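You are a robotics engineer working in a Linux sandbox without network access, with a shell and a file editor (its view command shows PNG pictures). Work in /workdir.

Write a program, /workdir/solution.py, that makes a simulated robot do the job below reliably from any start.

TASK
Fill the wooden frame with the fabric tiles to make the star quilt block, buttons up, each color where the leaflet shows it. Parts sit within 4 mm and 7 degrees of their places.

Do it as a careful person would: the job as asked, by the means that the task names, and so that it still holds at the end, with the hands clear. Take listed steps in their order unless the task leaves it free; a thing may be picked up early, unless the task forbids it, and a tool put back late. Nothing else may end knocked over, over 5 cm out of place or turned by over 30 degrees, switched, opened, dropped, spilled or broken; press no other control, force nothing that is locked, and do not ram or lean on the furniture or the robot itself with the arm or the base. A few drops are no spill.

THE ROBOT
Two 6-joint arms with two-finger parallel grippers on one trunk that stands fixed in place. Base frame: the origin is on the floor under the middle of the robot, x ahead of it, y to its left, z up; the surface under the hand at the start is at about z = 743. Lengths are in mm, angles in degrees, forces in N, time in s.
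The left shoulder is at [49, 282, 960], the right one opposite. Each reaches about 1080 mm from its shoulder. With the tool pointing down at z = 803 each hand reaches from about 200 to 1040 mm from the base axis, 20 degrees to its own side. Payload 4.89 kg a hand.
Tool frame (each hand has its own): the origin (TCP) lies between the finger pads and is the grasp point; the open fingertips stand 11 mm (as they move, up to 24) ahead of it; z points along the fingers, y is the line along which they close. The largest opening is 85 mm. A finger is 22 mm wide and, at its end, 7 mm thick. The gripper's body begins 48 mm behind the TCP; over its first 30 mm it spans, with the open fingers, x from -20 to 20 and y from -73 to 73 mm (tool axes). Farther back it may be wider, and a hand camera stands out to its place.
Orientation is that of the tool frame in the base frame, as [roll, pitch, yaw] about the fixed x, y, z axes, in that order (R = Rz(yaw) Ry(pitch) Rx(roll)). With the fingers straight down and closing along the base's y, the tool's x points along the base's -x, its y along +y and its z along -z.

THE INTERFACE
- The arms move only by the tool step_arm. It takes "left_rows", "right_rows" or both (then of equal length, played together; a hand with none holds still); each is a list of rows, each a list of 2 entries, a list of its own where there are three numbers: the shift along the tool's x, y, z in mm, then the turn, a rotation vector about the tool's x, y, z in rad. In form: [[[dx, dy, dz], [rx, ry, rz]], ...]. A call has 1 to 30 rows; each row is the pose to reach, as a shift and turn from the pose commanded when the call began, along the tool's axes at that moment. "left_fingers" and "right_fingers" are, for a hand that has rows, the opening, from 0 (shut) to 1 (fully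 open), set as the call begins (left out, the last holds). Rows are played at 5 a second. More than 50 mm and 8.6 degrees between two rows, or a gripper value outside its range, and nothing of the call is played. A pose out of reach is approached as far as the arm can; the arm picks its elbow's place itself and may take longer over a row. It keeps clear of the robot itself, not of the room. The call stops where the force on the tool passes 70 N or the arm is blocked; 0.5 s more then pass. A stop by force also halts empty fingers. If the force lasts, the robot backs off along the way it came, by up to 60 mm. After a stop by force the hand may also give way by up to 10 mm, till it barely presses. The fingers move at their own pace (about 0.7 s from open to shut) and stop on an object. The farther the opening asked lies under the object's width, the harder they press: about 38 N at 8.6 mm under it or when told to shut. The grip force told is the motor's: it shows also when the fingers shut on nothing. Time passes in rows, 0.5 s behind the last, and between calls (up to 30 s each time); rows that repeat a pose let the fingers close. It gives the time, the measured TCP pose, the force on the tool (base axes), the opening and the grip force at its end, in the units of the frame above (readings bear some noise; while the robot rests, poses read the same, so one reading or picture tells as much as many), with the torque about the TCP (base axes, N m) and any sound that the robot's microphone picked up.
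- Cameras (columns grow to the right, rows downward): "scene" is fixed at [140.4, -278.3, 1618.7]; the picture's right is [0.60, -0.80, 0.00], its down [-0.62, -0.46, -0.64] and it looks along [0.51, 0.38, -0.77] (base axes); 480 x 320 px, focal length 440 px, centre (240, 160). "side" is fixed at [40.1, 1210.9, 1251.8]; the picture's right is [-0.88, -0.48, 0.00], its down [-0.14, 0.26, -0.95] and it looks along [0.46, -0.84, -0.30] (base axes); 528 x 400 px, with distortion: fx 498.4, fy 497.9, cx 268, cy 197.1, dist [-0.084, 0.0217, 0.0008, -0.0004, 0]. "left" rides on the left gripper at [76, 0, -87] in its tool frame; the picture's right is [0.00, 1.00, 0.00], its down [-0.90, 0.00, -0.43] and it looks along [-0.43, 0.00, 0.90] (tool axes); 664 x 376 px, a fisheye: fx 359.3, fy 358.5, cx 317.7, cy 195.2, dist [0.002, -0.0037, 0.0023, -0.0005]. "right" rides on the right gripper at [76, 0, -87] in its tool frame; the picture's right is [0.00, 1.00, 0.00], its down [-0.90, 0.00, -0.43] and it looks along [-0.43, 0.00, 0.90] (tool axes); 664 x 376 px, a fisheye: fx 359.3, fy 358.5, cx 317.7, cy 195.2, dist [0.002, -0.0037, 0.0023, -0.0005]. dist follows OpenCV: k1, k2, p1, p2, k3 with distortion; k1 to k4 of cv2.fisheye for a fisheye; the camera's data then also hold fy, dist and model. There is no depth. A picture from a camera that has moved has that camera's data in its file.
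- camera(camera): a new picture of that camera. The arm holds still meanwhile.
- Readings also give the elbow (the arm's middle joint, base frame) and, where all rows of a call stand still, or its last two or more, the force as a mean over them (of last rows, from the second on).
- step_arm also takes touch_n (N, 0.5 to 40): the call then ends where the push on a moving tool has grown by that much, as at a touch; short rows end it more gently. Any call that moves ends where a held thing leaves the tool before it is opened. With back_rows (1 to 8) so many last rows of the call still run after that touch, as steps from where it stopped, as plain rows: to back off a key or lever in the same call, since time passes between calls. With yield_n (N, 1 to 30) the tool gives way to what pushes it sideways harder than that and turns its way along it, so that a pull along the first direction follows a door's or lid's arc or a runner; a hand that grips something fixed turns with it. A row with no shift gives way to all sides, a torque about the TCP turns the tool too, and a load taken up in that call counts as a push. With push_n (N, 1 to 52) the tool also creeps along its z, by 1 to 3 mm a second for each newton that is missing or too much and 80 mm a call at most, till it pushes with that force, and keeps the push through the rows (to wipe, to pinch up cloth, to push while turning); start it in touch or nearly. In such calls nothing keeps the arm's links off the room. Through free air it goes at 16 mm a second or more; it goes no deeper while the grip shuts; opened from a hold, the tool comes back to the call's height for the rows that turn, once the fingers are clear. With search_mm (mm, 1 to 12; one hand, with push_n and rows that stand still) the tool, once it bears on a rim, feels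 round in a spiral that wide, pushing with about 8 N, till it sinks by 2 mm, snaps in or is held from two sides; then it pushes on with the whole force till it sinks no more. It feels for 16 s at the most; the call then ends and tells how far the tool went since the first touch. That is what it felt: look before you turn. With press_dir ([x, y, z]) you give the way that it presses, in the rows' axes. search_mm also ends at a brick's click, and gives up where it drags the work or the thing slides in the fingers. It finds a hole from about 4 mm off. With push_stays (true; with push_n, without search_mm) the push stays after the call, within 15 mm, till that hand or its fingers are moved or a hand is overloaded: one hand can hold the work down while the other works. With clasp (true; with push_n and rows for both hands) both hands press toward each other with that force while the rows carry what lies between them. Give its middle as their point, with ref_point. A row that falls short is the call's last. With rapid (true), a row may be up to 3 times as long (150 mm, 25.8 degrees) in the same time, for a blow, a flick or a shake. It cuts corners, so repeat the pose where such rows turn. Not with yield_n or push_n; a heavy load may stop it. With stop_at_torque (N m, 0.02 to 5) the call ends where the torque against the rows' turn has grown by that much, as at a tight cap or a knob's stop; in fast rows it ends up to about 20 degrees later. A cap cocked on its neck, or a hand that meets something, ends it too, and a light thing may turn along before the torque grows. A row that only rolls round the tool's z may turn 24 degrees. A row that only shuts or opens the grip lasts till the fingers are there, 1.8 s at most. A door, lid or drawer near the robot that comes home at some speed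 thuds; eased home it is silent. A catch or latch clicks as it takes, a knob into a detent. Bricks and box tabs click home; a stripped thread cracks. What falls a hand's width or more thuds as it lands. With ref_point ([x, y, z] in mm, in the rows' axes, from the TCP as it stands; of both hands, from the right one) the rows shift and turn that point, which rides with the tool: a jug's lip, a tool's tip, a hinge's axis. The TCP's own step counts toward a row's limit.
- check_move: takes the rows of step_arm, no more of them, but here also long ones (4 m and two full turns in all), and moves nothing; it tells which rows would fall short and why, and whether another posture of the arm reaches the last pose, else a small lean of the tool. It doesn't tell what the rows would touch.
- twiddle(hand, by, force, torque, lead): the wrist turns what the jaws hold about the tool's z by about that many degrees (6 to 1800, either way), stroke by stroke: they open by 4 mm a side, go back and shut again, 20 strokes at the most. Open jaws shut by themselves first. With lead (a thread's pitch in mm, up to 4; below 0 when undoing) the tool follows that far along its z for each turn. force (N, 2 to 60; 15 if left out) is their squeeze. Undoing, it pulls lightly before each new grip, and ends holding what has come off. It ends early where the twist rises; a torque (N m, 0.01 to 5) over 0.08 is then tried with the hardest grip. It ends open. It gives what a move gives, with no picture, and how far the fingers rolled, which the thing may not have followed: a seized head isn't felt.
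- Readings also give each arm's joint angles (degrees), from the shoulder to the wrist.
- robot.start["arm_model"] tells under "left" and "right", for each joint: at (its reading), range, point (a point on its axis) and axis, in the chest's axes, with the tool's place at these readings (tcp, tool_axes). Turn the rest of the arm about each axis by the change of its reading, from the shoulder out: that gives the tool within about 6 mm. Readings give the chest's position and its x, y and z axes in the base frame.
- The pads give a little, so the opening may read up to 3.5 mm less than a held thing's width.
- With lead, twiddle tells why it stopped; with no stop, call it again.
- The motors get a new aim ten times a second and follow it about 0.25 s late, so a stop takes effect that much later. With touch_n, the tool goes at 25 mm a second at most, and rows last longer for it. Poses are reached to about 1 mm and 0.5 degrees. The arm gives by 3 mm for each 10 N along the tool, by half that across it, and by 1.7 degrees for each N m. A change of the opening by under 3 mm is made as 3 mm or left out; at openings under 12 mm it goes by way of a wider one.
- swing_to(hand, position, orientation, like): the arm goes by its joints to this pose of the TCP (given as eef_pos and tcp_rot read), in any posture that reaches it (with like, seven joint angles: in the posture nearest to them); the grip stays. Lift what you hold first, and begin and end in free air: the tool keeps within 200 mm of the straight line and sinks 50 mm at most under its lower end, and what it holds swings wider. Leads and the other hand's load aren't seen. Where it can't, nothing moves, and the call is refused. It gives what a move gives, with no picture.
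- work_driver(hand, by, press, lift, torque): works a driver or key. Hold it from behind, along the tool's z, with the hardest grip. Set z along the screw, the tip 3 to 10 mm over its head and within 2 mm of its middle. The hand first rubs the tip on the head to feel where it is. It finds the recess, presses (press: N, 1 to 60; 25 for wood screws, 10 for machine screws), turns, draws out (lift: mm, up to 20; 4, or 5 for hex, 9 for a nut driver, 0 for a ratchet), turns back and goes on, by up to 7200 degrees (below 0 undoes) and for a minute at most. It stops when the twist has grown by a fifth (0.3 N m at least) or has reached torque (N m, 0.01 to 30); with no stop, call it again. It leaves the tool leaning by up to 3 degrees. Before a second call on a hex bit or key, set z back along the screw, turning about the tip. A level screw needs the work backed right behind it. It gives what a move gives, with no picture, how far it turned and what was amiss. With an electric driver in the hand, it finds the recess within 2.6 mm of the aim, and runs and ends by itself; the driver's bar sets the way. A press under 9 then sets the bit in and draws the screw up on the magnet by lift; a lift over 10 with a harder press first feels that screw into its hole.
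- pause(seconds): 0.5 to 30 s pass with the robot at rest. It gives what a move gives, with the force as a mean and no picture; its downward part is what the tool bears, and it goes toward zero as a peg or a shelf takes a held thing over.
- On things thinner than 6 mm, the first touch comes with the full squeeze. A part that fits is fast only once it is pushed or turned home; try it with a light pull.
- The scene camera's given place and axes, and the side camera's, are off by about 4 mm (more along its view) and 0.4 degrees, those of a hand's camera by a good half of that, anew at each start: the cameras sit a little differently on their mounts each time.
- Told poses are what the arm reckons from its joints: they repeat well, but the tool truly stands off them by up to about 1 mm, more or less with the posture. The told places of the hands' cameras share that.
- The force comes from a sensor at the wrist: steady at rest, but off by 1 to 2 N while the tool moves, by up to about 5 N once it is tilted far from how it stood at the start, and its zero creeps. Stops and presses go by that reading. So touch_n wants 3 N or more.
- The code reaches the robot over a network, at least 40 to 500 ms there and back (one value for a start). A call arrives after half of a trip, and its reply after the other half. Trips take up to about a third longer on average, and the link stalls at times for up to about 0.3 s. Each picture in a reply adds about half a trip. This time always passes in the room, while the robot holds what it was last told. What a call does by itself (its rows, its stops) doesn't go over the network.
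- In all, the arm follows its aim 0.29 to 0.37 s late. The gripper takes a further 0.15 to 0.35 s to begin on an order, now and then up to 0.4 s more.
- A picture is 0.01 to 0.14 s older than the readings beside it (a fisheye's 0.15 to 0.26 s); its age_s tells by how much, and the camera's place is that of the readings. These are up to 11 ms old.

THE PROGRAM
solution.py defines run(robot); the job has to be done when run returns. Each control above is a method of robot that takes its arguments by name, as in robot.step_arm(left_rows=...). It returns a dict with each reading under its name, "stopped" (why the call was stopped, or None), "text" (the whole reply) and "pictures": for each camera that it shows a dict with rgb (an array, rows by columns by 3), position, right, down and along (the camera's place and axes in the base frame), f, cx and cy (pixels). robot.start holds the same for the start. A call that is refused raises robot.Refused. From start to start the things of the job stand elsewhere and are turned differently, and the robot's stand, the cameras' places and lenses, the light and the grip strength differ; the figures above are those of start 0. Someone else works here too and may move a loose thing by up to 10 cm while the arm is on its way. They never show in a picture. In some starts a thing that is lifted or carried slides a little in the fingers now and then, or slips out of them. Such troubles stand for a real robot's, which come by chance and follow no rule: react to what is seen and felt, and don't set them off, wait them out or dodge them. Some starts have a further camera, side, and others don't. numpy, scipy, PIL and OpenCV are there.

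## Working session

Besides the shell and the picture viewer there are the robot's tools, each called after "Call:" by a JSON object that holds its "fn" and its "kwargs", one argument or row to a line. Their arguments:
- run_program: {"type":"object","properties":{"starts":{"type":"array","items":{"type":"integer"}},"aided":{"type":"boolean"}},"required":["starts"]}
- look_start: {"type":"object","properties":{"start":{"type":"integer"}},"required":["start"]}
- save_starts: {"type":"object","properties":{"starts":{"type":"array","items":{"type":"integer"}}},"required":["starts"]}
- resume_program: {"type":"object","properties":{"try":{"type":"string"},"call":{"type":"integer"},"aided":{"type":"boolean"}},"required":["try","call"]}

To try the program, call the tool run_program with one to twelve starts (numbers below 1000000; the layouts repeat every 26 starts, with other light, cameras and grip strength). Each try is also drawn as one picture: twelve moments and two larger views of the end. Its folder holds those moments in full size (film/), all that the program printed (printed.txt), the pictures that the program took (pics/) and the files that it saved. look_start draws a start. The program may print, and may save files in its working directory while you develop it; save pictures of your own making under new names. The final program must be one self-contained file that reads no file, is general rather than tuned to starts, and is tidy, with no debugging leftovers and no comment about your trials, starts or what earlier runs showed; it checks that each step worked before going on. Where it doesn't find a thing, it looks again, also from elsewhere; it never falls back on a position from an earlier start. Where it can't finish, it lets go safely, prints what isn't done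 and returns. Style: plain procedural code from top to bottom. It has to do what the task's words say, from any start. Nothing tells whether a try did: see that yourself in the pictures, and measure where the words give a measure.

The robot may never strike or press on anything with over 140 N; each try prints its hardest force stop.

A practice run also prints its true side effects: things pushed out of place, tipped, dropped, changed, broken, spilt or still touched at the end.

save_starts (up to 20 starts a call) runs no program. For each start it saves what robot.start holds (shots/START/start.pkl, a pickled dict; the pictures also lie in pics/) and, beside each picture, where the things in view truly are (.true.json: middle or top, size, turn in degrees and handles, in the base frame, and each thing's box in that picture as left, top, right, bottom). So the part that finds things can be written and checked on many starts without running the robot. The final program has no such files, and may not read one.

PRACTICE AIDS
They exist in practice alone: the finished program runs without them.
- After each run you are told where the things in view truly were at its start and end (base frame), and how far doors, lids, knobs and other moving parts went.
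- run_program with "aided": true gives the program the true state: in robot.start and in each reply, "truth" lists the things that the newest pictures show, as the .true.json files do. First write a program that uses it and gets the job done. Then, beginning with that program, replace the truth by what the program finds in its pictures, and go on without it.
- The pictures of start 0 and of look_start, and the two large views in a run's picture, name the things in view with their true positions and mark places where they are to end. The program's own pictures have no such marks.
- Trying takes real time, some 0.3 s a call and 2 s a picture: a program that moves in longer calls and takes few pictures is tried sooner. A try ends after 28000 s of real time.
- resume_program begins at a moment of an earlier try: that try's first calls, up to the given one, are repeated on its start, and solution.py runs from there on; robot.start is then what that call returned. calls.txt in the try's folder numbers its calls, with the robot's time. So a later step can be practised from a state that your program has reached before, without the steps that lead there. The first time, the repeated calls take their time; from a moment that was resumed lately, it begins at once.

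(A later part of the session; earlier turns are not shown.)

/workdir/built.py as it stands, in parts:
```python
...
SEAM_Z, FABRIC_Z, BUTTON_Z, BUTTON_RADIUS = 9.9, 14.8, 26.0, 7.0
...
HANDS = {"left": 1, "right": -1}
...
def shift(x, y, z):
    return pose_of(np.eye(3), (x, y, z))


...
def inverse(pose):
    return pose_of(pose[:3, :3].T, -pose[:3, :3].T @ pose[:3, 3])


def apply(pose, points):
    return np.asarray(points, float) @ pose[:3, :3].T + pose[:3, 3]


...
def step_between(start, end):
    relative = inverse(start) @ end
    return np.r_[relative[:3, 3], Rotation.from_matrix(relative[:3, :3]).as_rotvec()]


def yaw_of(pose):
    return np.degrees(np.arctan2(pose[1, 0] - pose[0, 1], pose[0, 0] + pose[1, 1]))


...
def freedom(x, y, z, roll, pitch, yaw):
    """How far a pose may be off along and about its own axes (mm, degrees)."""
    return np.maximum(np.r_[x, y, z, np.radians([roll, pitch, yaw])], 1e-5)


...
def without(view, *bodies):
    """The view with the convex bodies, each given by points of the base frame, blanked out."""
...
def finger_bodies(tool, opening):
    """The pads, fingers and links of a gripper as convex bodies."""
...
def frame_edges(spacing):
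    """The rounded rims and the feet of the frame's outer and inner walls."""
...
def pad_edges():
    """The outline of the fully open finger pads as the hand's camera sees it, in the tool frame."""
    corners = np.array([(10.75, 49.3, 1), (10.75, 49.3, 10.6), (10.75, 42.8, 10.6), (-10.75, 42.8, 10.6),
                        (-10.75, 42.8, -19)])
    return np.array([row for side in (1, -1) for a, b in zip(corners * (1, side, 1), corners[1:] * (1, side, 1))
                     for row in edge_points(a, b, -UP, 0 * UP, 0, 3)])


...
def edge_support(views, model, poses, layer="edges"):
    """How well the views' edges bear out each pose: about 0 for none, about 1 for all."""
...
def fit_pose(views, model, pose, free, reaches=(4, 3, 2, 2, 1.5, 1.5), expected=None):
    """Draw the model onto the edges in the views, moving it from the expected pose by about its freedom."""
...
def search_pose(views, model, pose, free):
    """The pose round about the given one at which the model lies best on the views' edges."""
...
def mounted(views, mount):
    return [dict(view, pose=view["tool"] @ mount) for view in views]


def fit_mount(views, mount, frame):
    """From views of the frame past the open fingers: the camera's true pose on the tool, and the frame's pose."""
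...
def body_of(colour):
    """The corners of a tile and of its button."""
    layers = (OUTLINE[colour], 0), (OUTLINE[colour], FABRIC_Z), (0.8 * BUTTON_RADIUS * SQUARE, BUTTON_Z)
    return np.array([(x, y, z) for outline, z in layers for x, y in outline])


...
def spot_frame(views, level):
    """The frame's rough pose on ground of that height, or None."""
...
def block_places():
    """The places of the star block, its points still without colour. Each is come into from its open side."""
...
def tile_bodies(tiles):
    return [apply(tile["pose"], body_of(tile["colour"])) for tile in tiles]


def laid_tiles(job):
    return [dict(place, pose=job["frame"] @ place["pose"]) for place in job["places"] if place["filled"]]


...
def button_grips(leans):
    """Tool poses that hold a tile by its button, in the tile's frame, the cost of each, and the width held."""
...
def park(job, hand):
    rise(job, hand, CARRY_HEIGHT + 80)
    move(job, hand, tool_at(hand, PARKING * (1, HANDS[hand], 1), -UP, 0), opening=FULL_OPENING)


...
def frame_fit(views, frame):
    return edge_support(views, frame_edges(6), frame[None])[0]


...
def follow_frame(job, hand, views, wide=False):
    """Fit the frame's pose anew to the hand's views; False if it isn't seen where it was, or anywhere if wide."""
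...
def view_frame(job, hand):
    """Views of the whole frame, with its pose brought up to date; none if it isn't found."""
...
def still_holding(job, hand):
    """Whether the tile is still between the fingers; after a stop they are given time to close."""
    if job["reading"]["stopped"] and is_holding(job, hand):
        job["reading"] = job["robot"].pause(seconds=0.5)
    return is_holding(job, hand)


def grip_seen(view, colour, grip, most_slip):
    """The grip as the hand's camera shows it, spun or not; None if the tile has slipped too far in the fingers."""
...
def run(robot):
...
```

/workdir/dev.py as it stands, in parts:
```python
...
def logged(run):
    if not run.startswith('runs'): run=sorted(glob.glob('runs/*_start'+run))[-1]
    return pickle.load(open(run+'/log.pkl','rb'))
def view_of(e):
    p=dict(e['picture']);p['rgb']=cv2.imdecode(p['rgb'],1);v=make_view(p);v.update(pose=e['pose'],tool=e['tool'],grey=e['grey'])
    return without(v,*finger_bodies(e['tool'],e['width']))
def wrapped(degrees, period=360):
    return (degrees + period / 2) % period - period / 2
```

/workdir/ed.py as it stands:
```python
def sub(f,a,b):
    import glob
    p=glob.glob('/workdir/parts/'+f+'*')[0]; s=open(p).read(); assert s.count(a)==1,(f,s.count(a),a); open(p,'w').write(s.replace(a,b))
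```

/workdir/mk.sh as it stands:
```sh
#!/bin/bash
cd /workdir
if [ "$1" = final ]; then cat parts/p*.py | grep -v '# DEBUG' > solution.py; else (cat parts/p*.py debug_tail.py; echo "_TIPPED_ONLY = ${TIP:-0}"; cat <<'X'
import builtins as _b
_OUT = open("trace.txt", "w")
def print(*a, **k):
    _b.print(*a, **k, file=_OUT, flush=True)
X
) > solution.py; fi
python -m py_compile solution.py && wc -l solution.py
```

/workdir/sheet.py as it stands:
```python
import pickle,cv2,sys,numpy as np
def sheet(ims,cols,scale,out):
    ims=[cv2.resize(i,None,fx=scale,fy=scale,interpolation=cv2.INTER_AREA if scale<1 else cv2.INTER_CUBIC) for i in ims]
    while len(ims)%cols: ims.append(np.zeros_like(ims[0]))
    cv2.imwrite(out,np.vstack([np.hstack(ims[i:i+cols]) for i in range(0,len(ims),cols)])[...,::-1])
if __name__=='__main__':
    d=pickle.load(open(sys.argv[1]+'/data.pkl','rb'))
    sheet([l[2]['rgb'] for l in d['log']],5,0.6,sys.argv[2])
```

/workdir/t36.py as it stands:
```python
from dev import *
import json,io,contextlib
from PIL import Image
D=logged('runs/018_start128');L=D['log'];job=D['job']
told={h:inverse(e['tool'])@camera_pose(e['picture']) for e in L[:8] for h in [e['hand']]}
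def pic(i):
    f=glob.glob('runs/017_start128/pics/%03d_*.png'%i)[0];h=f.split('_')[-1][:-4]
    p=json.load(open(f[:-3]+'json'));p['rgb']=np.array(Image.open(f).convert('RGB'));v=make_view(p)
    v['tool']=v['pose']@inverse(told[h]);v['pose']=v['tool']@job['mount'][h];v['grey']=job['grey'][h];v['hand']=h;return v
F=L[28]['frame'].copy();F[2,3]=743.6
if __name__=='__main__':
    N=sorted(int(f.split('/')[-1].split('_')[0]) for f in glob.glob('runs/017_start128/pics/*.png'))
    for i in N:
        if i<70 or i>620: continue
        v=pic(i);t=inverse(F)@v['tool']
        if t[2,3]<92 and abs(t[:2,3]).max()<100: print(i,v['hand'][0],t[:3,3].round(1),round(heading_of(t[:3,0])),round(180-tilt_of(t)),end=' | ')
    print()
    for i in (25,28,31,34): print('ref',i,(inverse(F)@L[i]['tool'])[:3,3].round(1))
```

```bash
cd /workdir && cat parts/p4*.py parts/p5*.py; head -c 3000 runs/017_start128/printed.txt; sed -n 105,130p runs/017_start128/calls.txt | cut -c1-260
```

```text
# ---------------------------------------------------------------- what the arms can do

def wrist_axis(hand, positions, directions):
    """For tools at the positions, pointing along the directions: the axis of joint 5, and the arm's stretch."""
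    offset = -HANDS[hand] * ARM_OFFSET
    wrist = positions - TOOL_LENGTH * directions - ARM_BASE * (1, HANDS[hand], 1)
    radius = np.maximum(np.hypot(wrist[..., 0], wrist[..., 1]), ARM_OFFSET)
    bearing = np.arctan2(wrist[..., 1], wrist[..., 0]) - np.arcsin(offset / radius)
    across = np.stack([-np.sin(bearing), np.cos(bearing), 0 * bearing], -1)
    axis = unit(np.cross(directions, across))
    return axis, np.linalg.norm(wrist - WRIST_LINK * axis - offset * across, axis=-1)


def wrist_roll(hand, tools):
    """The angle of the last joint: zero with the camera toward the arm."""
    axis, _ = wrist_axis(hand, tools[..., :3, 3], tools[..., :3, 2])
    return np.degrees(np.arctan2((axis * tools[..., :3, 1]).sum(-1), -(axis * tools[..., :3, 0]).sum(-1)))


def tool_at(hand, position, direction, roll):
    axis, _ = wrist_axis(hand, position, direction)
    return pose_of(np.c_[-axis, np.cross(axis, direction), direction], position) @ turn("z", roll)


def way_between(hand, start, end, stride):
    """Tool poses along a straight line, a row apart, with the wrist rolling within its range."""
    ends = np.array([np.r_[tool[:3, 3], tool[:3, 2], wrist_roll(hand, tool)] for tool in (start, end)])
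    count = int(np.linalg.norm(end[:3, 3] - start[:3, 3]) / stride) + 1
    while True:
        way = [tool_at(hand, mix[:3], unit(mix[3:6]), mix[6]) for mix in np.linspace(*ends, count + 1)]
        sharpest = max(np.degrees(np.linalg.norm(step_between(a, b)[3:])) for a, b in zip(way, way[1:]))
        if sharpest < 8.4:
            return way[1:]
        count = int(count * sharpest / 8.4) + 1


def outline_gaps(colour, points):
    """How far each point of a tile's own frame lies outside its outline."""
    return np.max([(points - a) @ out for a, _, out in sides_of(OUTLINE[colour])], 0)


def tile_gaps(tiles, points):
    """How far each point lies outside the nearest of the tiles."""
    gaps = np.full(points.shape[:-1], 1000.0)
    for tile in tiles:
        local = apply(inverse(tile["pose"]), points)
        slab = np.maximum(outline_gaps(tile["colour"], local), local[..., 2] - FABRIC_Z)
        button = np.maximum(np.hypot(local[..., 0], local[..., 1]) - BUTTON_RADIUS, local[..., 2] - BUTTON_Z)
        gaps = np.minimum(gaps, np.maximum(np.minimum(slab, button), -local[..., 2]))
    return gaps


def tile_bodies(tiles):
    return [apply(tile["pose"], body_of(tile["colour"])) for tile in tiles]


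def laid_tiles(job):
    return [dict(place, pose=job["frame"] @ place["pose"]) for place in job["places"] if place["filled"]]


def room_gaps(job, points, but=None):
    """How far each point lies outside the frame and all tiles but one."""
    local = apply(inverse(job["frame"]), points)
    out = abs(local[..., :2]).max(-1)
    wall = np.max([local[..., 2] - FRAME_TOP, out - FRAME_OUTER, FRAME_INNER - out], 0)
    middle = points.reshape(-1, 3).mean(0)
    spread = np.linalg.norm(points - middle, axis=-1).max()
    near = [tile for tile in job["loose"] + laid_tiles(job)
            if tile is not but and np.linalg.norm(tile["pose"][:3, 3] - middle) < spread + 75]
    return np.minimum(wall, tile_gaps(near, points))


def arm_strain(job, hand, tools):
    """How awkward each tool pose is for the arm; infinite if out of reach or too near the mat or the leaflet."""
    stretch, roll = wrist_axis(hand, tools[:, :3, 3], tools[:, :3, 2])[1], wrist_roll(hand, tools)
    lean = np.degrees(np.arccos(np.clip(-tools[:, 2, 2], -1, 1)))
    housing = np.r_[box((-60, 100), (-20, 20), (-85, -130)), box((-55, 55), (-55, 55), (-TOOL_LENGTH - 50,))]
    points = housing @ np.swapaxes(tools[:, :3, :3], 1, 2) + tools[:, None, :3, 3]
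    possible = (stretch < MOST_STRETCH) & (abs(roll) < MOST_ROLL) & (points[..., 2].min(1) > job["frame"][2, 3] + 45)
    if job["leaflet"] is not None:
        possible &= apply(inverse(job["leaflet"]), points)[..., 2].min(1) > 25
    aside = abs(points[..., 1] - job["centre"][1]).max(1) - MOST_ASIDE
    strains = np.maximum(stretch - 740, 0) / 40, roll / 110, lean / 25, np.maximum(aside, 0) / 30
    return np.where(possible, np.square(strains).sum(0), np.inf)


def finger_strain(job, tools, opening, ground, but=None):
    """How near the fingers come to other things at each tool pose; infinite where they would meet them."""
    half = opening / 2
    finger = np.r_[box((-11, -4, 4, 11), (half, half + 7), (FINGERTIP, FINGERTIP - 7)),
                   box((-11, 0, 11), (half, half + 14), (FINGERTIP - 14, FINGERTIP - 25)),
                   box((-16, 16), (half + 10, half + 34), (FINGERTIP - 37,)), box((-20, 20), (68,), (-55,))]
    points = np.r_[finger, finger * (1, -1, 1)] @ np.swapaxes(tools[:, :3, :3], 1, 2) + tools[:, None, :3, 3]
    gap = np.minimum(room_gaps(job, points, but), points[..., 2] - ground).min(1)
    return np.where(gap > 0.5, (np.maximum(6 - gap, 0) / 3) ** 2, np.inf)


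def button_grips(leans):
    """Tool poses that hold a tile by its button, in the tile's frame, the cost of each, and the width held."""
    grips, costs = [], []
    for lean in leans:
        off_centre = np.sign(lean) * (3 if abs(lean) < 30 else 8)
        height = FABRIC_Z + 2 + (FINGER_HALF_WIDTH - abs(off_centre)) * np.sin(np.radians(abs(lean)))
        grip = shift(0, 0, height) @ turn("y", 180 + lean) @ shift(off_centre, 0, -FINGERTIP)
        for heading in range(0, 360, 15):
            grips.append(turn("z", heading) @ grip)
            costs.append((lean / 10) ** 2)
    return np.array(grips), np.array(costs), 2 * BUTTON_RADIUS


def corner_grips(tile):
    """The same for pinching a tipped tile across its thickness at its highest corner, clear of its button."""
    outline = OUTLINE[tile["colour"]]
    corner = outline[np.argmax(outline @ tile["pose"][2, :2])]
    upward = turn("z", heading_of(tile["pose"][2]))
    height, aside = corner @ upward[:2, :2]
    tips = upward @ shift(max(height - 14, BUTTON_RADIUS + 2), 0.7 * aside, FABRIC_Z / 2) @ turn("y", -90)
    turns = np.array([turn("z", side) @ turn("y", lean) for lean in (0, -15, 15) for side in (90, -90)])
    return tips @ turns @ shift(0, 0, -FINGERTIP), np.repeat((0, 20, 20), 2), 2 * BUTTON_RADIUS


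def edge_grips(colour):
    """The same for taking a tile from behind, across its least width."""
    outline = OUTLINE[colour]
    out = min((out[:2] for _, _, out in sides_of(outline)), key=lambda out: np.ptp(outline @ out))
    width = np.ptp(outline @ out)
    middle = turn("z", heading_of(out)) @ shift((outline @ out).max() - width / 2, 0, SEAM_Z / 2)
    choices = [(angles, depth) for angles in box((90, -90), range(-90, 91, 15), range(-24, 25, 12)) for depth in (6, 3)]
    grips = [middle @ turn("ZYX", angles) @ shift(0, 0, depth - FINGERTIP) for angles, depth in choices]
    return np.array(grips), np.array([abs(angles[2]) / 6 + 6 - depth for angles, depth in choices]), width


def best_move(job, tile, grips, costs, width, goals):
    """The hand, the grip and the one of the goal poses with which the tile is most easily moved, if any."""
    mat, best = job["frame"][2, 3], {"cost": np.inf, "hand": None}
    picks = tile["pose"] @ grips
    ground = np.clip(tile_bodies([tile])[0][:, 2].min(), mat - MAT_THICKNESS, mat)
    costs = costs + finger_strain(job, picks, width + PICK_PLAY, ground, tile)
    pick_costs = {hand: costs + arm_strain(job, hand, picks) for hand in HANDS}
    for index, goal in enumerate(goals):
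        crowding = finger_strain(job, goal @ grips, width + RELEASE_PLAY, mat, tile)
        for hand in HANDS:
            total = pick_costs[hand] + crowding + arm_strain(job, hand, goal @ grips)
            if total.min() < best["cost"]:
                best = {"cost": total.min(), "hand": hand, "grip": grips[total.argmin()], "width": width, "goal": index}
    return best


# ---------------------------------------------------------------- moving and looking

def tool_pose(job, hand):
    rotation = Rotation.from_euler("xyz", job["reading"][hand + "_tcp_rot"], degrees=True)
    return pose_of(rotation.as_matrix(), job["reading"][hand + "_eef_pos"])


def move(job, hand, *goals, stride=48, opening=None, touch=None):
    """Move the tool through the goal poses; False if it was stopped on the way."""
    way, options = [], {} if touch is None else {"touch_n": touch}
    for start, end in zip((tool_pose(job, hand),) + goals, goals):
        way += way_between(hand, start, end, stride)
    if opening is not None:
        options[hand + "_fingers"] = opening / FULL_OPENING
    for first in range(0, len(way), 29):
        rows = [step_between(tool_pose(job, hand), tool).reshape(2, 3).tolist() for tool in way[first:first + 29]]
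        job["reading"] = job["robot"].step_arm(**{hand + "_rows": rows + rows[-1:]}, **options)
        if job["reading"]["stopped"]:
            return False
    return True


def set_fingers(job, hand, opening):
    move(job, hand, tool_pose(job, hand), opening=opening)


def is_holding(job, hand):
    return abs(job["reading"][hand + "_width"] - job["held width"]) < 4


def rise(job, hand, height=CARRY_HEIGHT):
    """Lift the tool straight up till what it holds is that high over the mat."""
    tool = tool_pose(job, hand)
    missing = job["frame"][2, 3] + height + FABRIC_Z + FINGERTIP - tool[2, 3]
    if missing > 5:
        move(job, hand, shift(0, 0, missing) @ tool, stride=25)


def park(job, hand):
    rise(job, hand, CARRY_HEIGHT + 80)
    move(job, hand, tool_at(hand, PARKING * (1, HANDS[hand], 1), -UP, 0), opening=FULL_OPENING)


def take_turn(job, hand):
    """Let this hand work, with the other one out of its way."""
    if job["working"] != hand:
        park(job, "left" if hand == "right" else "right")
        job["working"] = hand


def look(job, hand):
    """A view from the hand's camera, with its fingers blanked out."""
    tool, view = tool_pose(job, hand), make_view(job["robot"].camera(camera=hand)["pictures"][hand])
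    view.update(tool=tool, pose=tool @ job["mount"][hand], grey=job["grey"].get(hand))
    return without(view, *finger_bodies(tool, job["reading"][hand + "_width"]))


def look_at(job, hand, spot, distance, heading=0, pitch=0):
    """Aim the hand's camera at the spot, about as asked; heading 0 looks outward. Gives a list of one view or none."""
    take_turn(job, hand)
    bearing = heading_of(wrist_axis(hand, spot, -UP)[0])
    aimed = apply(job["mount"][hand], (0, 0, distance))
    changes = [(swing, tip) for swing in range(-60, 61, 15) for tip in range(-45, 11, 5)]
    turns = np.array([turn("z", bearing + heading + swing) @ turn("y", 180 + pitch + tip) for swing, tip in changes])
    tools = shift(*spot) @ turns @ shift(*-aimed)
    costs = 0.3 * arm_strain(job, hand, tools) + ((np.array(changes) / (25, 12)) ** 2).sum(1)
    if not np.isfinite(costs.min()):
        return []
    rise(job, hand)
    move(job, hand, tools[costs.argmin()], opening=None if is_holding(job, hand) else FULL_OPENING)
    return [look(job, hand)]


def nearer_hand(job, spot):
    """The hand that gets over the spot more easily; the working one if it does so well enough."""
    stretch = {hand: wrist_axis(hand, spot, -UP)[1] for hand in HANDS}
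    return job["working"] if stretch.get(job["working"], np.inf) < 750 else min(HANDS, key=stretch.get)


def look_round(job, hand, spot, distance, spread=50):
    return [view for heading, pitch in ((-spread, 0), (0, 10), (spread, 0))
            for view in look_at(job, hand, spot, distance, heading, pitch)]


A green tile needs a new grip; it will be taken up again.
A green tile needs a new grip; it will be taken up again.
A green tile needs a new grip; it will be taken up again.
A green tile could not be taken where it was seen; looking again.
A green tile needs a new grip; it will be taken up again.
A green tile needs a new grip; it will be taken up again.
A green tile needs a new grip; it will be taken up again.
A green tile needs a new grip; it will be taken up again.
A green tile needs a new grip; it will be taken up again.
A green tile needs a new grip; it will be taken up again.
A green tile needs a new grip; it will be taken up again.
A green tile needs a new grip; it will be taken up again.
A green tile needs a new grip; it will be taken up again.
A green tile needs a new grip; it will be taken up again.
A green tile needs a new grip; it will be taken up again.
The star block is laid.
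105 192.3 s step_arm
106 193.8 s step_arm
107 196.7 s step_arm
108 196.9 s camera
109 200.1 s step_arm
110 200.3 s camera
111 203.5 s step_arm
112 203.7 s camera
113 207.2 s step_arm
114 207.4 s camera
115 211.0 s step_arm
116 213.0 s step_arm
117 214.7 s step_arm
118 217.8 s step_arm
119 218.0 s camera
120 220.8 s step_arm
121 222.2 s step_arm
122 223.7 s step_arm
123 223.9 s camera
124 226.7 s step_arm
125 228.2 s step_arm
126 229.6 s step_arm
127 229.9 s camera
128 232.9 s step_arm
129 234.4 s step_arm
130 237.1 s step_arm
```

```bash
cd /workdir && cat > t37.py <<'E'
from t36 import *
G=button_grips((0,))[0]
job2=dict(job);job2['places']=block_places();job2['frame']=F.copy();job2['level']={h:F[2,3] for h in HANDS}
for i in (76,95,111,115,120,146,150,155,180,184,189,227,232,236,260):
    v=pic(i)
    # grip whose tile is aligned with the frame
    g=min(G,key=lambda g:abs(wrapped(yaw_of(inverse(F)@v['tool']@inverse(g)))))
    v=without(v,*finger_bodies(v['tool'],12))
    print(i,end=' ')
    with contextlib.redirect_stdout(io.StringIO()):
        g2=grip_seen(v,'green',g,5)
    tile=inverse(F)@v['tool']@inverse(g2)
    vv=without(v,apply(v['tool']@inverse(g2),body_of('green')))
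    f=fit_pose([vv],frame_edges(4),F,freedom(1,1,0,0,0,.3))
    s=search_pose([vv],frame_edges(25),F,freedom(3,3,0,0,0,1));s=fit_pose([vv],frame_edges(4),s,freedom(1,1,0,0,0,.3))
    print('tile',tile[:3,3].round(1),round(yaw_of(tile),1),'fit from true',(step_between(F,f)[[0,1,5]]*(1,1,57.3)).round(2),round(frame_fit([vv],f),2),'search',(step_between(F,s)[[0,1,5]]*(1,1,57.3)).round(2),round(frame_fit([vv],s),2),end=' ')
    with contextlib.redirect_stdout(io.StringIO()): follow_frame(job2,v['hand'],[vv])
    print('chain',(step_between(F,job2['frame'])[[0,1,5]]*(1,1,57.3)).round(2))
E
python t37.py
```

```text
76 tile [-63.6 -63.2  42.9] -0.5 fit from true [ 0.01 -0.2  -0.01] 0.83 search [ 0.01 -0.2  -0.01] 0.83 chain [ 0.01 -0.2  -0.01]
95 tile [-63.1  63.7  41.9] -0.9 fit from true [-1.08  1.6   0.41] 0.9 search [-1.08  1.64  0.45] 0.9 chain [-1.08  1.6   0.41]
111 tile [64.9 65.8 42.1] 0.5 fit from true [-1.38  1.05  0.33] 1.06 search [-1.4   1.06  0.35] 1.06 chain [-1.41  1.04  0.38]
115 tile [67.4 65.4 41.7] 0.6 fit from true [-1.15  1.07  0.33] 1.06 search [-1.18  1.07  0.37] 1.06 chain [-1.19  1.06  0.39]
120 tile [68.6 65.9 41.7] 0.9 fit from true [-1.22  0.94  0.35] 1.07 search [-1.29  0.92  0.43] 1.08 chain [-1.27  0.92  0.41]
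146 tile [67.2 66.1 43.1] 0.7 fit from true [-1.38  0.51  0.38] 1.08 search [-1.43  0.5   0.42] 1.08 chain [-1.44  0.51  0.44]
150 tile [68.1 65.7 42.2] -0.1 fit from true [-1.4   0.92  0.34] 1.06 search [-1.44  0.91  0.38] 1.06 chain [-1.45  0.89  0.4 ]
155 tile [67.3 65.2 42.5] 0.4 fit from true [-1.23  0.99  0.34] 1.06 search [-1.31  0.96  0.4 ] 1.06 chain [-1.32  0.95  0.41]
180 tile [ 67.  -62.1  41.8] 0.2 fit from true [-1.2   0.18  0.47] 0.95 search [-1.15  0.19  0.55] 0.96 chain [-1.18  0.19  0.52]
184 tile [ 67.9 -63.3  42.2] 0.5 fit from true [-1.61  0.2   0.41] 0.96 search [-1.57  0.2   0.47] 0.95 chain [-1.58  0.2   0.45]
189 tile [ 68.1 -63.   42. ] 0.9 fit from true [-1.44  0.11  0.42] 0.97 search [-1.41  0.11  0.48] 0.97 chain [-1.43  0.1   0.46]
227 tile [ 67.4 -64.1  41.5] 0.5 fit from true [-1.61  0.39  0.43] 0.94 search [-1.59  0.37  0.48] 0.94 chain [-1.6   0.38  0.47]
232 tile [ 68.9 -62.9  42.1] 0.8 fit from true [-1.51  0.26  0.41] 0.93 search [-1.49  0.25  0.46] 0.93 chain [-1.5   0.25  0.45]
236 tile [ 69.  -62.9  42.2] 0.3 fit from true [-1.42  0.12  0.39] 0.93 search [-1.4   0.11  0.44] 0.93 chain [-1.4   0.11  0.43]
260 tile [ 69.2 -64.2  43.6] -0.3 fit from true [-1.36 -0.07  0.43] 0.91 search [-1.35 -0.07  0.47] 0.91 chain [-1.36 -0.07  0.45]
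```

```bash
cd /workdir && ls runs/017_start128/pics/*.png | head -30 | xargs -n1 basename | tr '\n' ' '; cat > t38.py <<'E'
from t36 import *
N=sorted(int(f.split('/')[-1].split('_')[0]) for f in glob.glob('runs/017_start128/pics/*.png'))
N=[i for i in N if i>0]
for h in HANDS:
    s=step_between(told[h],job['mount'][h]);s[3:]*=57.3;print('018 mount',h,s,job['level'][h])
for h in HANDS:
    vs=[v for v in map(pic,N[:12]) if v['hand']==h][:4]
    vs=[without(v,*finger_bodies(v['tool'],85)) for v in mounted(vs,told[h])]
    for lev in (750,743.6):
        rough=spot_frame(vs,lev)
        for k in range(6):
            m,f=fit_mount(vs,told[h],rough)
            s=step_between(told[h],m);s[3:]*=57.3
            print(h,lev,s,f[:3,3],round(yaw_of(f),2),round(frame_fit(mounted(vs,m),f),2), round(edge_support([dict(v,pose=m,clear=np.ones_like(v['clear'])) for v in vs],pad_edges(),np.eye(4)[None])[0],2))
E
python t38.py; grep calibrate runs/018_start128/trace.txt
```

```text
000_left.png 000_right.png 000_scene.png 000_side.png 004_left.png 006_left.png 009_left.png 011_left.png 017_right.png 019_right.png 022_right.png 024_right.png 030_left.png 032_left.png 035_left.png 037_left.png 039_left.png 042_left.png 044_left.png 046_left.png 049_left.png 053_right.png 056_right.png 058_right.png 060_right.png 063_right.png 065_right.png 067_right.png 070_right.png 076_right.png 018 mount left [ 0.89  0.05  1.89 -0.16  0.1   0.08] 743.5898251853664
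018 mount right [-0.51  1.2   1.6  -0.06  0.01  0.11] 744.6354439358626
left 750 [ 1.39 -0.05  1.93 -0.2  -0.1   0.19] [706.06 159.37 743.58] -0.55 0.99 0.9
left 750 [ 1.39 -0.05  1.93 -0.2  -0.1   0.19] [706.06 159.37 743.58] -0.55 0.99 0.9
left 750 [ 1.41 -0.05  1.93 -0.2  -0.1   0.2 ] [706.06 159.37 743.58] -0.56 0.99 0.9
left 750 [ 1.4  -0.04  1.93 -0.2  -0.1   0.2 ] [706.06 159.37 743.58] -0.56 0.99 0.9
left 750 [ 1.4  -0.05  1.93 -0.2  -0.1   0.2 ] [706.06 159.37 743.58] -0.56 0.99 0.9
left 750 [ 1.39 -0.05  1.93 -0.2  -0.1   0.19] [706.06 159.37 743.58] -0.55 0.99 0.9
left 743.6 [ 1.39 -0.05  1.93 -0.2  -0.1   0.19] [706.06 159.37 743.58] -0.56 0.99 0.9
left 743.6 [ 1.4  -0.05  1.93 -0.2  -0.1   0.2 ] [706.06 159.37 743.58] -0.56 0.99 0.9
left 743.6 [ 1.39 -0.06  1.93 -0.2  -0.1   0.19] [706.06 159.37 743.58] -0.55 0.99 0.9
left 743.6 [ 1.4  -0.05  1.93 -0.2  -0.1   0.19] [706.05 159.37 743.58] -0.55 0.99 0.9
left 743.6 [ 1.38 -0.05  1.93 -0.2  -0.1   0.19] [706.06 159.37 743.58] -0.55 0.99 0.9
left 743.6 [ 1.38 -0.05  1.93 -0.2  -0.1   0.19] [706.06 159.37 743.58] -0.55 0.99 0.9
right 750 [-1.26  1.2   1.56 -0.08  0.29 -0.06] [707.31 159.27 744.64] -0.65 0.96 0.89
right 750 [-1.25  1.19  1.57 -0.08  0.29 -0.06] [707.31 159.27 744.63] -0.65 0.96 0.89
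right 750 [-1.26  1.19  1.57 -0.08  0.29 -0.06] [707.31 159.27 744.63] -0.65 0.96 0.89
right 750 [-1.25  1.19  1.57 -0.08  0.29 -0.06] [707.31 159.27 744.63] -0.66 0.96 0.89
right 750 [-1.26  1.2   1.56 -0.08  0.29 -0.06] [707.31 159.27 744.64] -0.65 0.96 0.89
right 750 [-1.25  1.19  1.57 -0.08  0.29 -0.06] [707.31 159.27 744.63] -0.66 0.96 0.89
right 743.6 [-1.26  1.19  1.56 -0.08  0.29 -0.06] [707.31 159.27 744.64] -0.65 0.96 0.89
right 743.6 [-1.26  1.19  1.57 -0.08  0.29 -0.06] [707.31 159.27 744.63] -0.65 0.96 0.89
right 743.6 [-1.26  1.2   1.56 -0.08  0.29 -0.06] [707.31 159.27 744.63] -0.65 0.96 0.89
right 743.6 [-1.25  1.2   1.57 -0.08  0.29 -0.06] [707.31 159.27 744.63] -0.66 0.96 0.89
right 743.6 [-1.26  1.2   1.56 -0.08  0.29 -0.06] [707.31 159.27 744.64] -0.65 0.96 0.89
right 743.6 [-1.25  1.19  1.57 -0.08  0.29 -0.06] [707.31 159.27 744.63] -0.66 0.96 0.89
  #0  #1  #2  #3calibrate left [706.  159.6 743.6] -0.43 0.98
  #4  #5  #6  #7calibrate right [707.5 159.  744.6] -0.85 0.97
```

```bash
cd /workdir && cat > t39.py <<'E'
from t36 import *
N=sorted(int(f.split('/')[-1].split('_')[0]) for f in glob.glob('runs/017_start128/pics/*.png'))
for i in N:
    if 70<i<182:
        v=pic(i);t=inverse(F)@v['tool'];print(i,v['hand'][0],t[:3,3].round(1),end=' | ')
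print();print(F[:3,3],yaw_of(F))
G=button_grips((0,))[0]
for i in (95,111,180):
    v=pic(i)
    g=min(G,key=lambda g:abs(wrapped(yaw_of(inverse(F)@v['tool']@inverse(g)))))
    v=without(v,*finger_bodies(v['tool'],12))
    with contextlib.redirect_stdout(io.StringIO()):
        g2=grip_seen(v,'green',g,5)
    vv=without(v,apply(v['tool']@inverse(g2),body_of('green')))
    for dx in (-6,-4,-2,0,1,2,3,4,6):
        f=fit_pose([vv],frame_edges(4),F@shift(dx,0,0),freedom(1,1,0,0,0,.3))
        print(i,dx,(step_between(F,f)[[0,1,5]]*(1,1,57.3)).round(2),round(frame_fit([vv],f),2))
E
python t39.py
```

```text
76 r [-63.3 -63.5  83.2] | 84 r [-68.6 -68.6  93.7] | 89 l [-147.1  351.3   96.3] | 95 l [-62.7  63.7  82.2] | 102 l [-67.7  69.5  94.3] | 105 l [-182.3 -335.6   86.2] | 111 l [65.8 66.  82.4] | 115 l [67.9 65.5 82. ] | 120 l [68. 66. 82.] | 125 l [-228.7  -77.4  223.2] | 133 l [-293.2  -47.1  114.2] | 135 l [-294.6  -61.6  115.3] | 138 l [-307.7  -73.6  114.2] | 140 l [-297.   -61.6   85.5] | 146 l [67.1 66.4 83.4] | 150 l [67.4 65.7 82.5] | 155 l [66.6 65.2 82.8] | 159 l [-229.4  -77.5  223.4] | 168 l [-291.   -42.8  114.4] | 170 l [-292.3  -58.   114.5] | 172 l [-305.1  -69.8  114.6] | 174 l [122.8 183.1  96.3] | 180 l [ 67.5 -62.8  82.1] | 
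[707.56 158.9  743.6 ] -0.8101925433826973
95 -6 [-5.71  1.53  0.34] 0.5
95 -4 [-2.44  1.57  0.37] 0.71
95 -2 [-1.09  1.6   0.41] 0.9
95 0 [-1.08  1.6   0.41] 0.9
95 1 [1.6  1.62 0.38] 0.77
95 2 [1.62 1.62 0.39] 0.77
95 3 [ 3.06  1.18 -0.41] 0.62
95 4 [4.32 1.67 0.43] 0.67
95 6 [4.37 1.68 0.44] 0.66
111 -6 [-5.61  1.02  0.35] 0.77
111 -4 [-1.43  1.04  0.36] 1.06
111 -2 [-1.41  1.04  0.35] 1.06
111 0 [-1.38  1.05  0.33] 1.06
111 1 [-1.37  1.05  0.33] 1.06
111 2 [3.67 1.09 0.32] 0.92
111 3 [3.7  1.1  0.31] 0.92
111 4 [3.72 1.1  0.31] 0.92
111 6 [3.76 1.1  0.3 ] 0.92
180 -6 [-5.48  0.14  0.51] 0.61
180 -4 [-1.28  0.17  0.44] 0.95
180 -2 [-1.25  0.17  0.45] 0.95
180 0 [-1.2   0.18  0.47] 0.95
180 1 [-1.13  0.19  0.52] 0.95
180 2 [3.44 0.22 0.47] 0.81
180 3 [3.46 0.22 0.47] 0.81
180 4 [3.47 0.22 0.48] 0.81
180 6 [7.1  0.26 0.52] 0.57
```

```bash
cd /workdir && ls runs/*/log.pkl | cut -d/ -f2 | cut -d_ -f1 | uniq -c | tr '\n' ' '; nproc; cat > t40.py <<'E'
from dev import *
import io,contextlib
from multiprocessing import Pool
def new(views,frame,margin=.05):
    free=freedom(1,1,0,0,0,.3)
    s=search_pose(views,frame_edges(25),frame,freedom(4,4,0,0,0,1.5))
    a,b=(fit_pose(views,frame_edges(4),g,free,expected=frame) for g in (frame,s))
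    return a,b,frame_fit(views,a),frame_fit(views,b)
def work(run):
    cv2.setNumThreads(1)
    D=logged(run);L=D['log'];job=D['job'];out=[];rng=np.random.default_rng(1)
    for i,e in enumerate(L[:-1]):
        if e['who'][0]!='set_in': continue
        v=view_of(e);c=e['loc']['colour']
        with contextlib.redirect_stdout(io.StringIO()): g=grip_seen(v,c,e['loc']['grip'],4)
        if g is None: continue
        F=L[i+1]['frame']
        places=[dict(p,filled=f) for p,f in zip(job['places'],e['filled'])]
        v=without(v,apply(v['tool']@inverse(g),body_of(c)))
        for k in (0,1):
            F0=e['frame'].copy();F0[2,3]=F[2,3]
            if k:F0=F@shift(*rng.uniform(-4,4,2),0)
            vs=[without(v,*tile_bodies(laid_tiles(dict(places=places,frame=F0))))]
            a,b,fa,fb=new(vs,F0)
            P=e['loc']['place']['pose']
            out.append((run[5:],i,c,k,np.linalg.norm(step_between(F@P,a@P)[:2]),np.linalg.norm(step_between(F@P,b@P)[:2]),fa,fb))
    return out
if __name__=='__main__':
    runs=[f[:-8] for f in sorted(glob.glob('runs/01[0458]*/log.pkl'))]
    R=sum(Pool(4).map(work,runs),[]);pickle.dump(R,open('ff.pkl','wb'))
    for k in (0,1):
        A=np.array([r[4:] for r in R if r[3]==k]);print('perturbed' if k else 'as run',len(A),'old wrong',(A[:,0]>1).sum(),'search wrong',(A[:,1]>1).sum(),*[f'm{m}: {(np.where(A[:,3]>A[:,2]+m,A[:,1],A[:,0])>1).sum()}' for m in (0,.02,.05,.08)])
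    for r in R:
        if r[3]==0 and r[5]>1: print(r[:3],np.round(r[4:],2))
E
time python t40.py | head -60
```

```text
      3 006       5 007       3 008      10 009      12 010       4 011       4 012       6 013       3 014       3 015       2 018 2
as run 253 old wrong 0 search wrong 33 m0: 27 m0.02: 24 m0.05: 20 m0.08: 13
perturbed 253 old wrong 90 search wrong 48 m0: 44 m0.02: 43 m0.05: 39 m0.08: 40
('010_start88', 76, 'blue') [0.   5.36 0.83 0.83]
('010_start89', 46, 'cream') [0.   7.91 1.13 0.89]
('010_start89', 55, 'red') [0.   1.49 0.92 0.78]
('010_start89', 64, 'red') [0.   2.7  0.82 0.91]
('010_start89', 67, 'blue') [0.   2.68 0.87 0.92]
('010_start89', 70, 'blue') [0.   1.75 0.97 0.99]
('010_start90', 40, 'cream') [0.   1.37 0.91 0.91]
('010_start90', 49, 'red') [0.   1.59 0.85 0.7 ]
('010_start90', 58, 'red') [0.   2.81 0.96 0.96]
('010_start90', 61, 'blue') [0.   1.41 0.79 0.87]
('010_start90', 79, 'yellow') [0.   1.02 0.98 0.94]
('010_start92', 55, 'red') [0.   1.37 0.78 0.86]
('010_start92', 65, 'red') [0.01 1.88 0.79 0.92]
('010_start92', 68, 'blue') [0.29 1.65 0.57 0.72]
('010_start92', 72, 'blue') [0.   1.34 0.69 0.76]
('010_start92', 82, 'blue') [0.01 4.89 0.79 0.93]
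('010_start92', 83, 'blue') [0.31 4.96 0.82 0.91]
('010_start93', 62, 'red') [0.   2.04 0.84 0.94]
('010_start94', 58, 'red') [0.   1.46 0.84 1.  ]
('010_start96', 61, 'red') [0.   2.75 0.82 0.88]
('010_start97', 68, 'red') [0.01 1.18 0.83 0.9 ]
('010_start97', 71, 'red') [0.01 1.36 0.78 0.94]
('010_start98', 65, 'blue') [0.   4.51 0.92 1.04]
('018_start119', 77, 'red') [0.94 1.61 0.64 0.78]
('018_start119', 81, 'red') [0.01 2.17 0.7  0.83]
('018_start119', 87, 'red') [0.   2.09 0.92 1.03]
('018_start119', 93, 'blue') [0.   2.19 0.91 0.92]
('018_start119', 102, 'blue') [0.   1.68 0.95 1.01]
('018_start119', 113, 'blue') [0.01 4.72 0.84 0.9 ]
('018_start128', 49, 'red') [0.   1.87 0.8  0.84]
('018_start128', 52, 'red') [0.   1.55 0.9  1.02]
('018_start128', 62, 'blue') [0.   2.25 1.02 0.8 ]
('018_start128', 78, 'blue') [0.   1.83 0.78 0.83]
real	0m58.728s
user	1m50.510s
sys	0m3.034s
```

```bash
cd /workdir && cat > t41.py <<'E'
import glob,re,numpy as np
np.set_printoptions(precision=1,suppress=True,linewidth=170)
D=[];S=[];B=[]
for f in sorted(glob.glob('runs/0*/trace.txt')):
    if int(f[5:8])<9: continue
    t=open(f).read()
    c={h:np.array(p.split(),float) for h,p in re.findall(r'calibrate (\w+) \[(.*?)\]',t)}
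    if len(c)==2:D.append(c['left']-c['right'])
    S+=[np.array(p.split(),float) for p in re.findall(r' frame \[(.*?)\]',t)]
    B.append(sum(float(p.split()[2])>5.5 for p in re.findall(r'lowered \[(.*?)\]',t)))
D=np.array(D);print(D.mean(0),D.std(0),np.sort(np.hypot(*D.T[:2])))
S=np.hypot(*np.array(S).T[:2]);print(len(S),np.percentile(S,[50,90,99,100]),(S>10).sum());print(B)
E
python t41.py
```

```text
[-0.  -0.1  0.2] [0.7 0.5 0.6] [0.1 0.1 0.1 0.1 0.2 0.2 0.3 0.3 0.3 0.4 0.4 0.4 0.4 0.4 0.4 0.4 0.4 0.4 0.4 0.4 0.4 0.5 0.5 0.5 0.5 0.5 0.6 0.6 0.6 0.7 0.7 0.7 0.8 0.8 0.9 1.2 1.4 1.4 1.5 1.5 1.6 1.7
 1.8 1.9]
785 [0.5 1.1 1.8 3.4] 0
[0, 0, 1, 0, 0, 0, 0, 0, 0, 0, 0, 0, 0, 0, 0, 0, 0, 0, 0, 0, 0, 0, 0, 1, 1, 0, 13, 0, 0, 0, 54, 0, 0, 0, 0, 2, 0, 0, 0, 0, 0, 0, 2, 3]
```

```bash
cd /workdir && cat > t42.py <<'E'
from dev import *
from multiprocessing import Pool
def work(run):
    cv2.setNumThreads(1)
    D=logged(run);L=D['log'];job=D['job'];out=[];rng=np.random.default_rng(1);i=0
    while i<len(L)-2:
        if not all('view_frame' in e['who'] for e in L[i:i+3]): i+=1;continue
        V=[view_of(e) for e in L[i:i+3]];e=L[i]
        F=L[i+3]['frame'] if i+3<len(L) else job['frame']
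        places=[dict(p,filled=f) for p,f in zip(job['places'],e['filled'])]
        for k in (0,1,1):
            F0=F@shift(*k*rng.uniform(-5,5,2),0);free=freedom(1,1,0,0,0,.3)
            mask=lambda f:[without(v,*tile_bodies(laid_tiles(dict(places=places,frame=f)))) for v in V]
            a=fit_pose(mask(F0),frame_edges(4),F0,free)
            s=search_pose(V,frame_edges(25),F0,freedom(4,4,0,0,0,1.5));b=fit_pose(mask(s),frame_edges(4),s,free)
            s=search_pose(mask(F0),frame_edges(25),F0,freedom(4,4,0,0,0,1.5));c=fit_pose(mask(s),frame_edges(4),s,free)
            out.append((run[5:],i,k,*[np.linalg.norm(step_between(F,x)[:2]) for x in (a,b,c)],frame_fit(mask(F),F),frame_fit(mask(b),b),e['width']))
        i+=3
    return out
if __name__=='__main__':
    runs=[f[:-8] for f in sorted(glob.glob('runs/01*/log.pkl'))]
    R=sum(Pool(2).map(work,runs),[])
    for k in (0,1):
        A=np.array([r[3:] for r in R if r[2]==k]);print(k,len(A),(A[:,:3]>.7).sum(0))
    for r in R:
        if r[4]>.7: print(r[:3],np.round(r[3:],2))
E
time python t42.py | head -40
```

```text
0 40 [0 0 0]
1 80 [3 0 0]
real	0m59.192s
user	1m51.686s
sys	0m3.862s
```

```bash
cd /workdir && cat > e1.py <<'E'
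from ed import sub
sub('p5','''    """Let this hand work, with the other one out of its way."""
    if job["working"] != hand:
        park(job, "left" if hand == "right" else "right")
        job["working"] = hand
''','''    """Let this hand work, with the other one out of its way, and go by the frame's place as its arm reckons it."""
    if job["working"] != hand:
        park(job, "left" if hand == "right" else "right")
        job["working"], job["frame"] = hand, shift(*HANDS[hand] * job["arm mismatch"]) @ job["frame"]
''')
sub('p6','''                job["centre"] = job["frame"][:3, 3]
''','''                job["centre"] = job["frame"][:3, 3]
                job["arm mismatch"] = np.clip(job["frame seen"]["left"] - job["frame seen"]["right"], -2.5, 2.5)
''')
sub('p6','''job["frame"], job["level"][hand] = frame, frame[2, 3]''','''job["frame"], job["frame seen"][hand] = frame, frame[:3, 3]''')
sub('p6','''def follow_frame(job, hand, views, wide=False):
    """Fit the frame's pose anew to the hand's views; False if it isn't seen where it was, or anywhere if wide."""
    frame = spot_frame(views, job["level"][hand]) if wide else job["frame"].copy()
    if frame is None:
        return False
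    frame[2, 3] = job["level"][hand]
    if wide:
''','''def follow_frame(job, views, wide=False):
    """Fit the frame's pose anew to the views; False if it isn't seen where it was, or anywhere if wide."""
    frame = spot_frame(views, job["frame"][2, 3]) if wide else job["frame"]
    if frame is None:
        return False
    if wide or len(views) > 1:
''')
sub('p6','''(follow_frame(job, hand, views) or follow_frame(job, hand, views, True))''','''(follow_frame(job, views) or follow_frame(job, views, True))''')
sub('p7','''follow_frame(job, hand, [without''','''follow_frame(job, [without''')
sub('p7','''            blocked += 1
''','''            blocked += 1
            if blocked == 2 and still_holding(job, hand):
                view_frame(job, hand)
''')
sub('p7','''[None])[0] < 0.45:
        return None
    goal''','''[None])[0] < (0.45 if tile["flat"] else 0.38):
        return None
    goal''')
sub('p7','''"grey": {}, "level": {}, "leaflet": None,''','''"grey": {}, "frame seen": {}, "leaflet": None,''')
sub('p7','''"doubts": {}, "held width": 2 * BUTTON_RADIUS}''','''"doubts": {}, "held width": 2 * BUTTON_RADIUS,
           "arm mismatch": np.zeros(3)}''')
E
python e1.py && grep -n '"level"' parts/*; ./mk.sh; cat rep.py
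```

```text
1396 solution.py
import sys,glob,re
for s in sys.argv[1:]:
    d=sorted(glob.glob('runs/*_start'+s))[-1]; T=open(d+'/trace.txt').read().splitlines()
    out=[];pic='';cur='';n=0;sits=[];clock=0
    for l in T:
        m=re.match(r'((?:  #\d+)+)(.*)',l)
        if m: pic=m.group(1).split()[-1]; l=m.group(2)
        l=l.strip(); nums=[float(x) for x in re.findall(r'-?\d+\.?\d*',l)]
        if re.match(r'\d+ ',l): cur=l.split()[1][0]; n+=1; clock=nums[0]
        elif l.startswith('before') and nums[0]<.6: out.append('%s%s:pre%.2f'%(cur,pic,nums[0]))
        elif l.startswith('gripped') and abs(nums[0]-14)>1.5: out.append('%s%s:w%.1f'%(cur,pic,nums[0]))
        elif l.startswith('held') and (nums[4]<.6 or (nums[0]**2+nums[1]**2)**.5>2.3 or abs(nums[3])>8): out.append('%s%s:held(%g %g %g %g)'%(cur,pic,*nums[:2],*nums[3:5]))
        elif l.startswith('frame') and (nums[3]<.72 or max(map(abs,nums[:2]))>2.5): out.append('%s%s:frame(%g %g %g %g)'%(cur,pic,*nums))
        elif l.startswith('lowered') and nums[2]>5.5: out.append('%s%s:blk%.0f'%(cur,pic,nums[2]))
        elif l.startswith('slid') and (nums[0]**2+nums[1]**2)**.5>2.5: out.append('%s%s:slid'%(cur,pic))
        elif l.startswith('down') and ('False' in l or abs(nums[2])>2): out.append('%s%s:down%.1f'%(cur,pic,nums[2]))
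        elif l.startswith('sits'):
            sits.append(nums)
            if nums[3]<.56 or nums[4]<.12 or (nums[0]**2+nums[1]**2)**.5>2.6 or abs(nums[2])>3.5: out.append('%s:%s'%(pic,l))
        elif l.startswith(('shift','nudge')): out.append(pic+':'+' '.join(l.split()[:4]))
        elif l.startswith('T') and 'is laid' not in l: out.append(l)
    f=sits[-17:]
    print(s,'t=%d plans=%d final off %.1f yaw %.1f sup %.2f con %.2f |'%(clock,n,max((a[0]**2+a[1]**2)**.5 for a in f),max(abs(a[2]) for a in f),min(a[3] for a in f),min(a[4] for a in f)) if f else '',' '.join(out)[:900])
```

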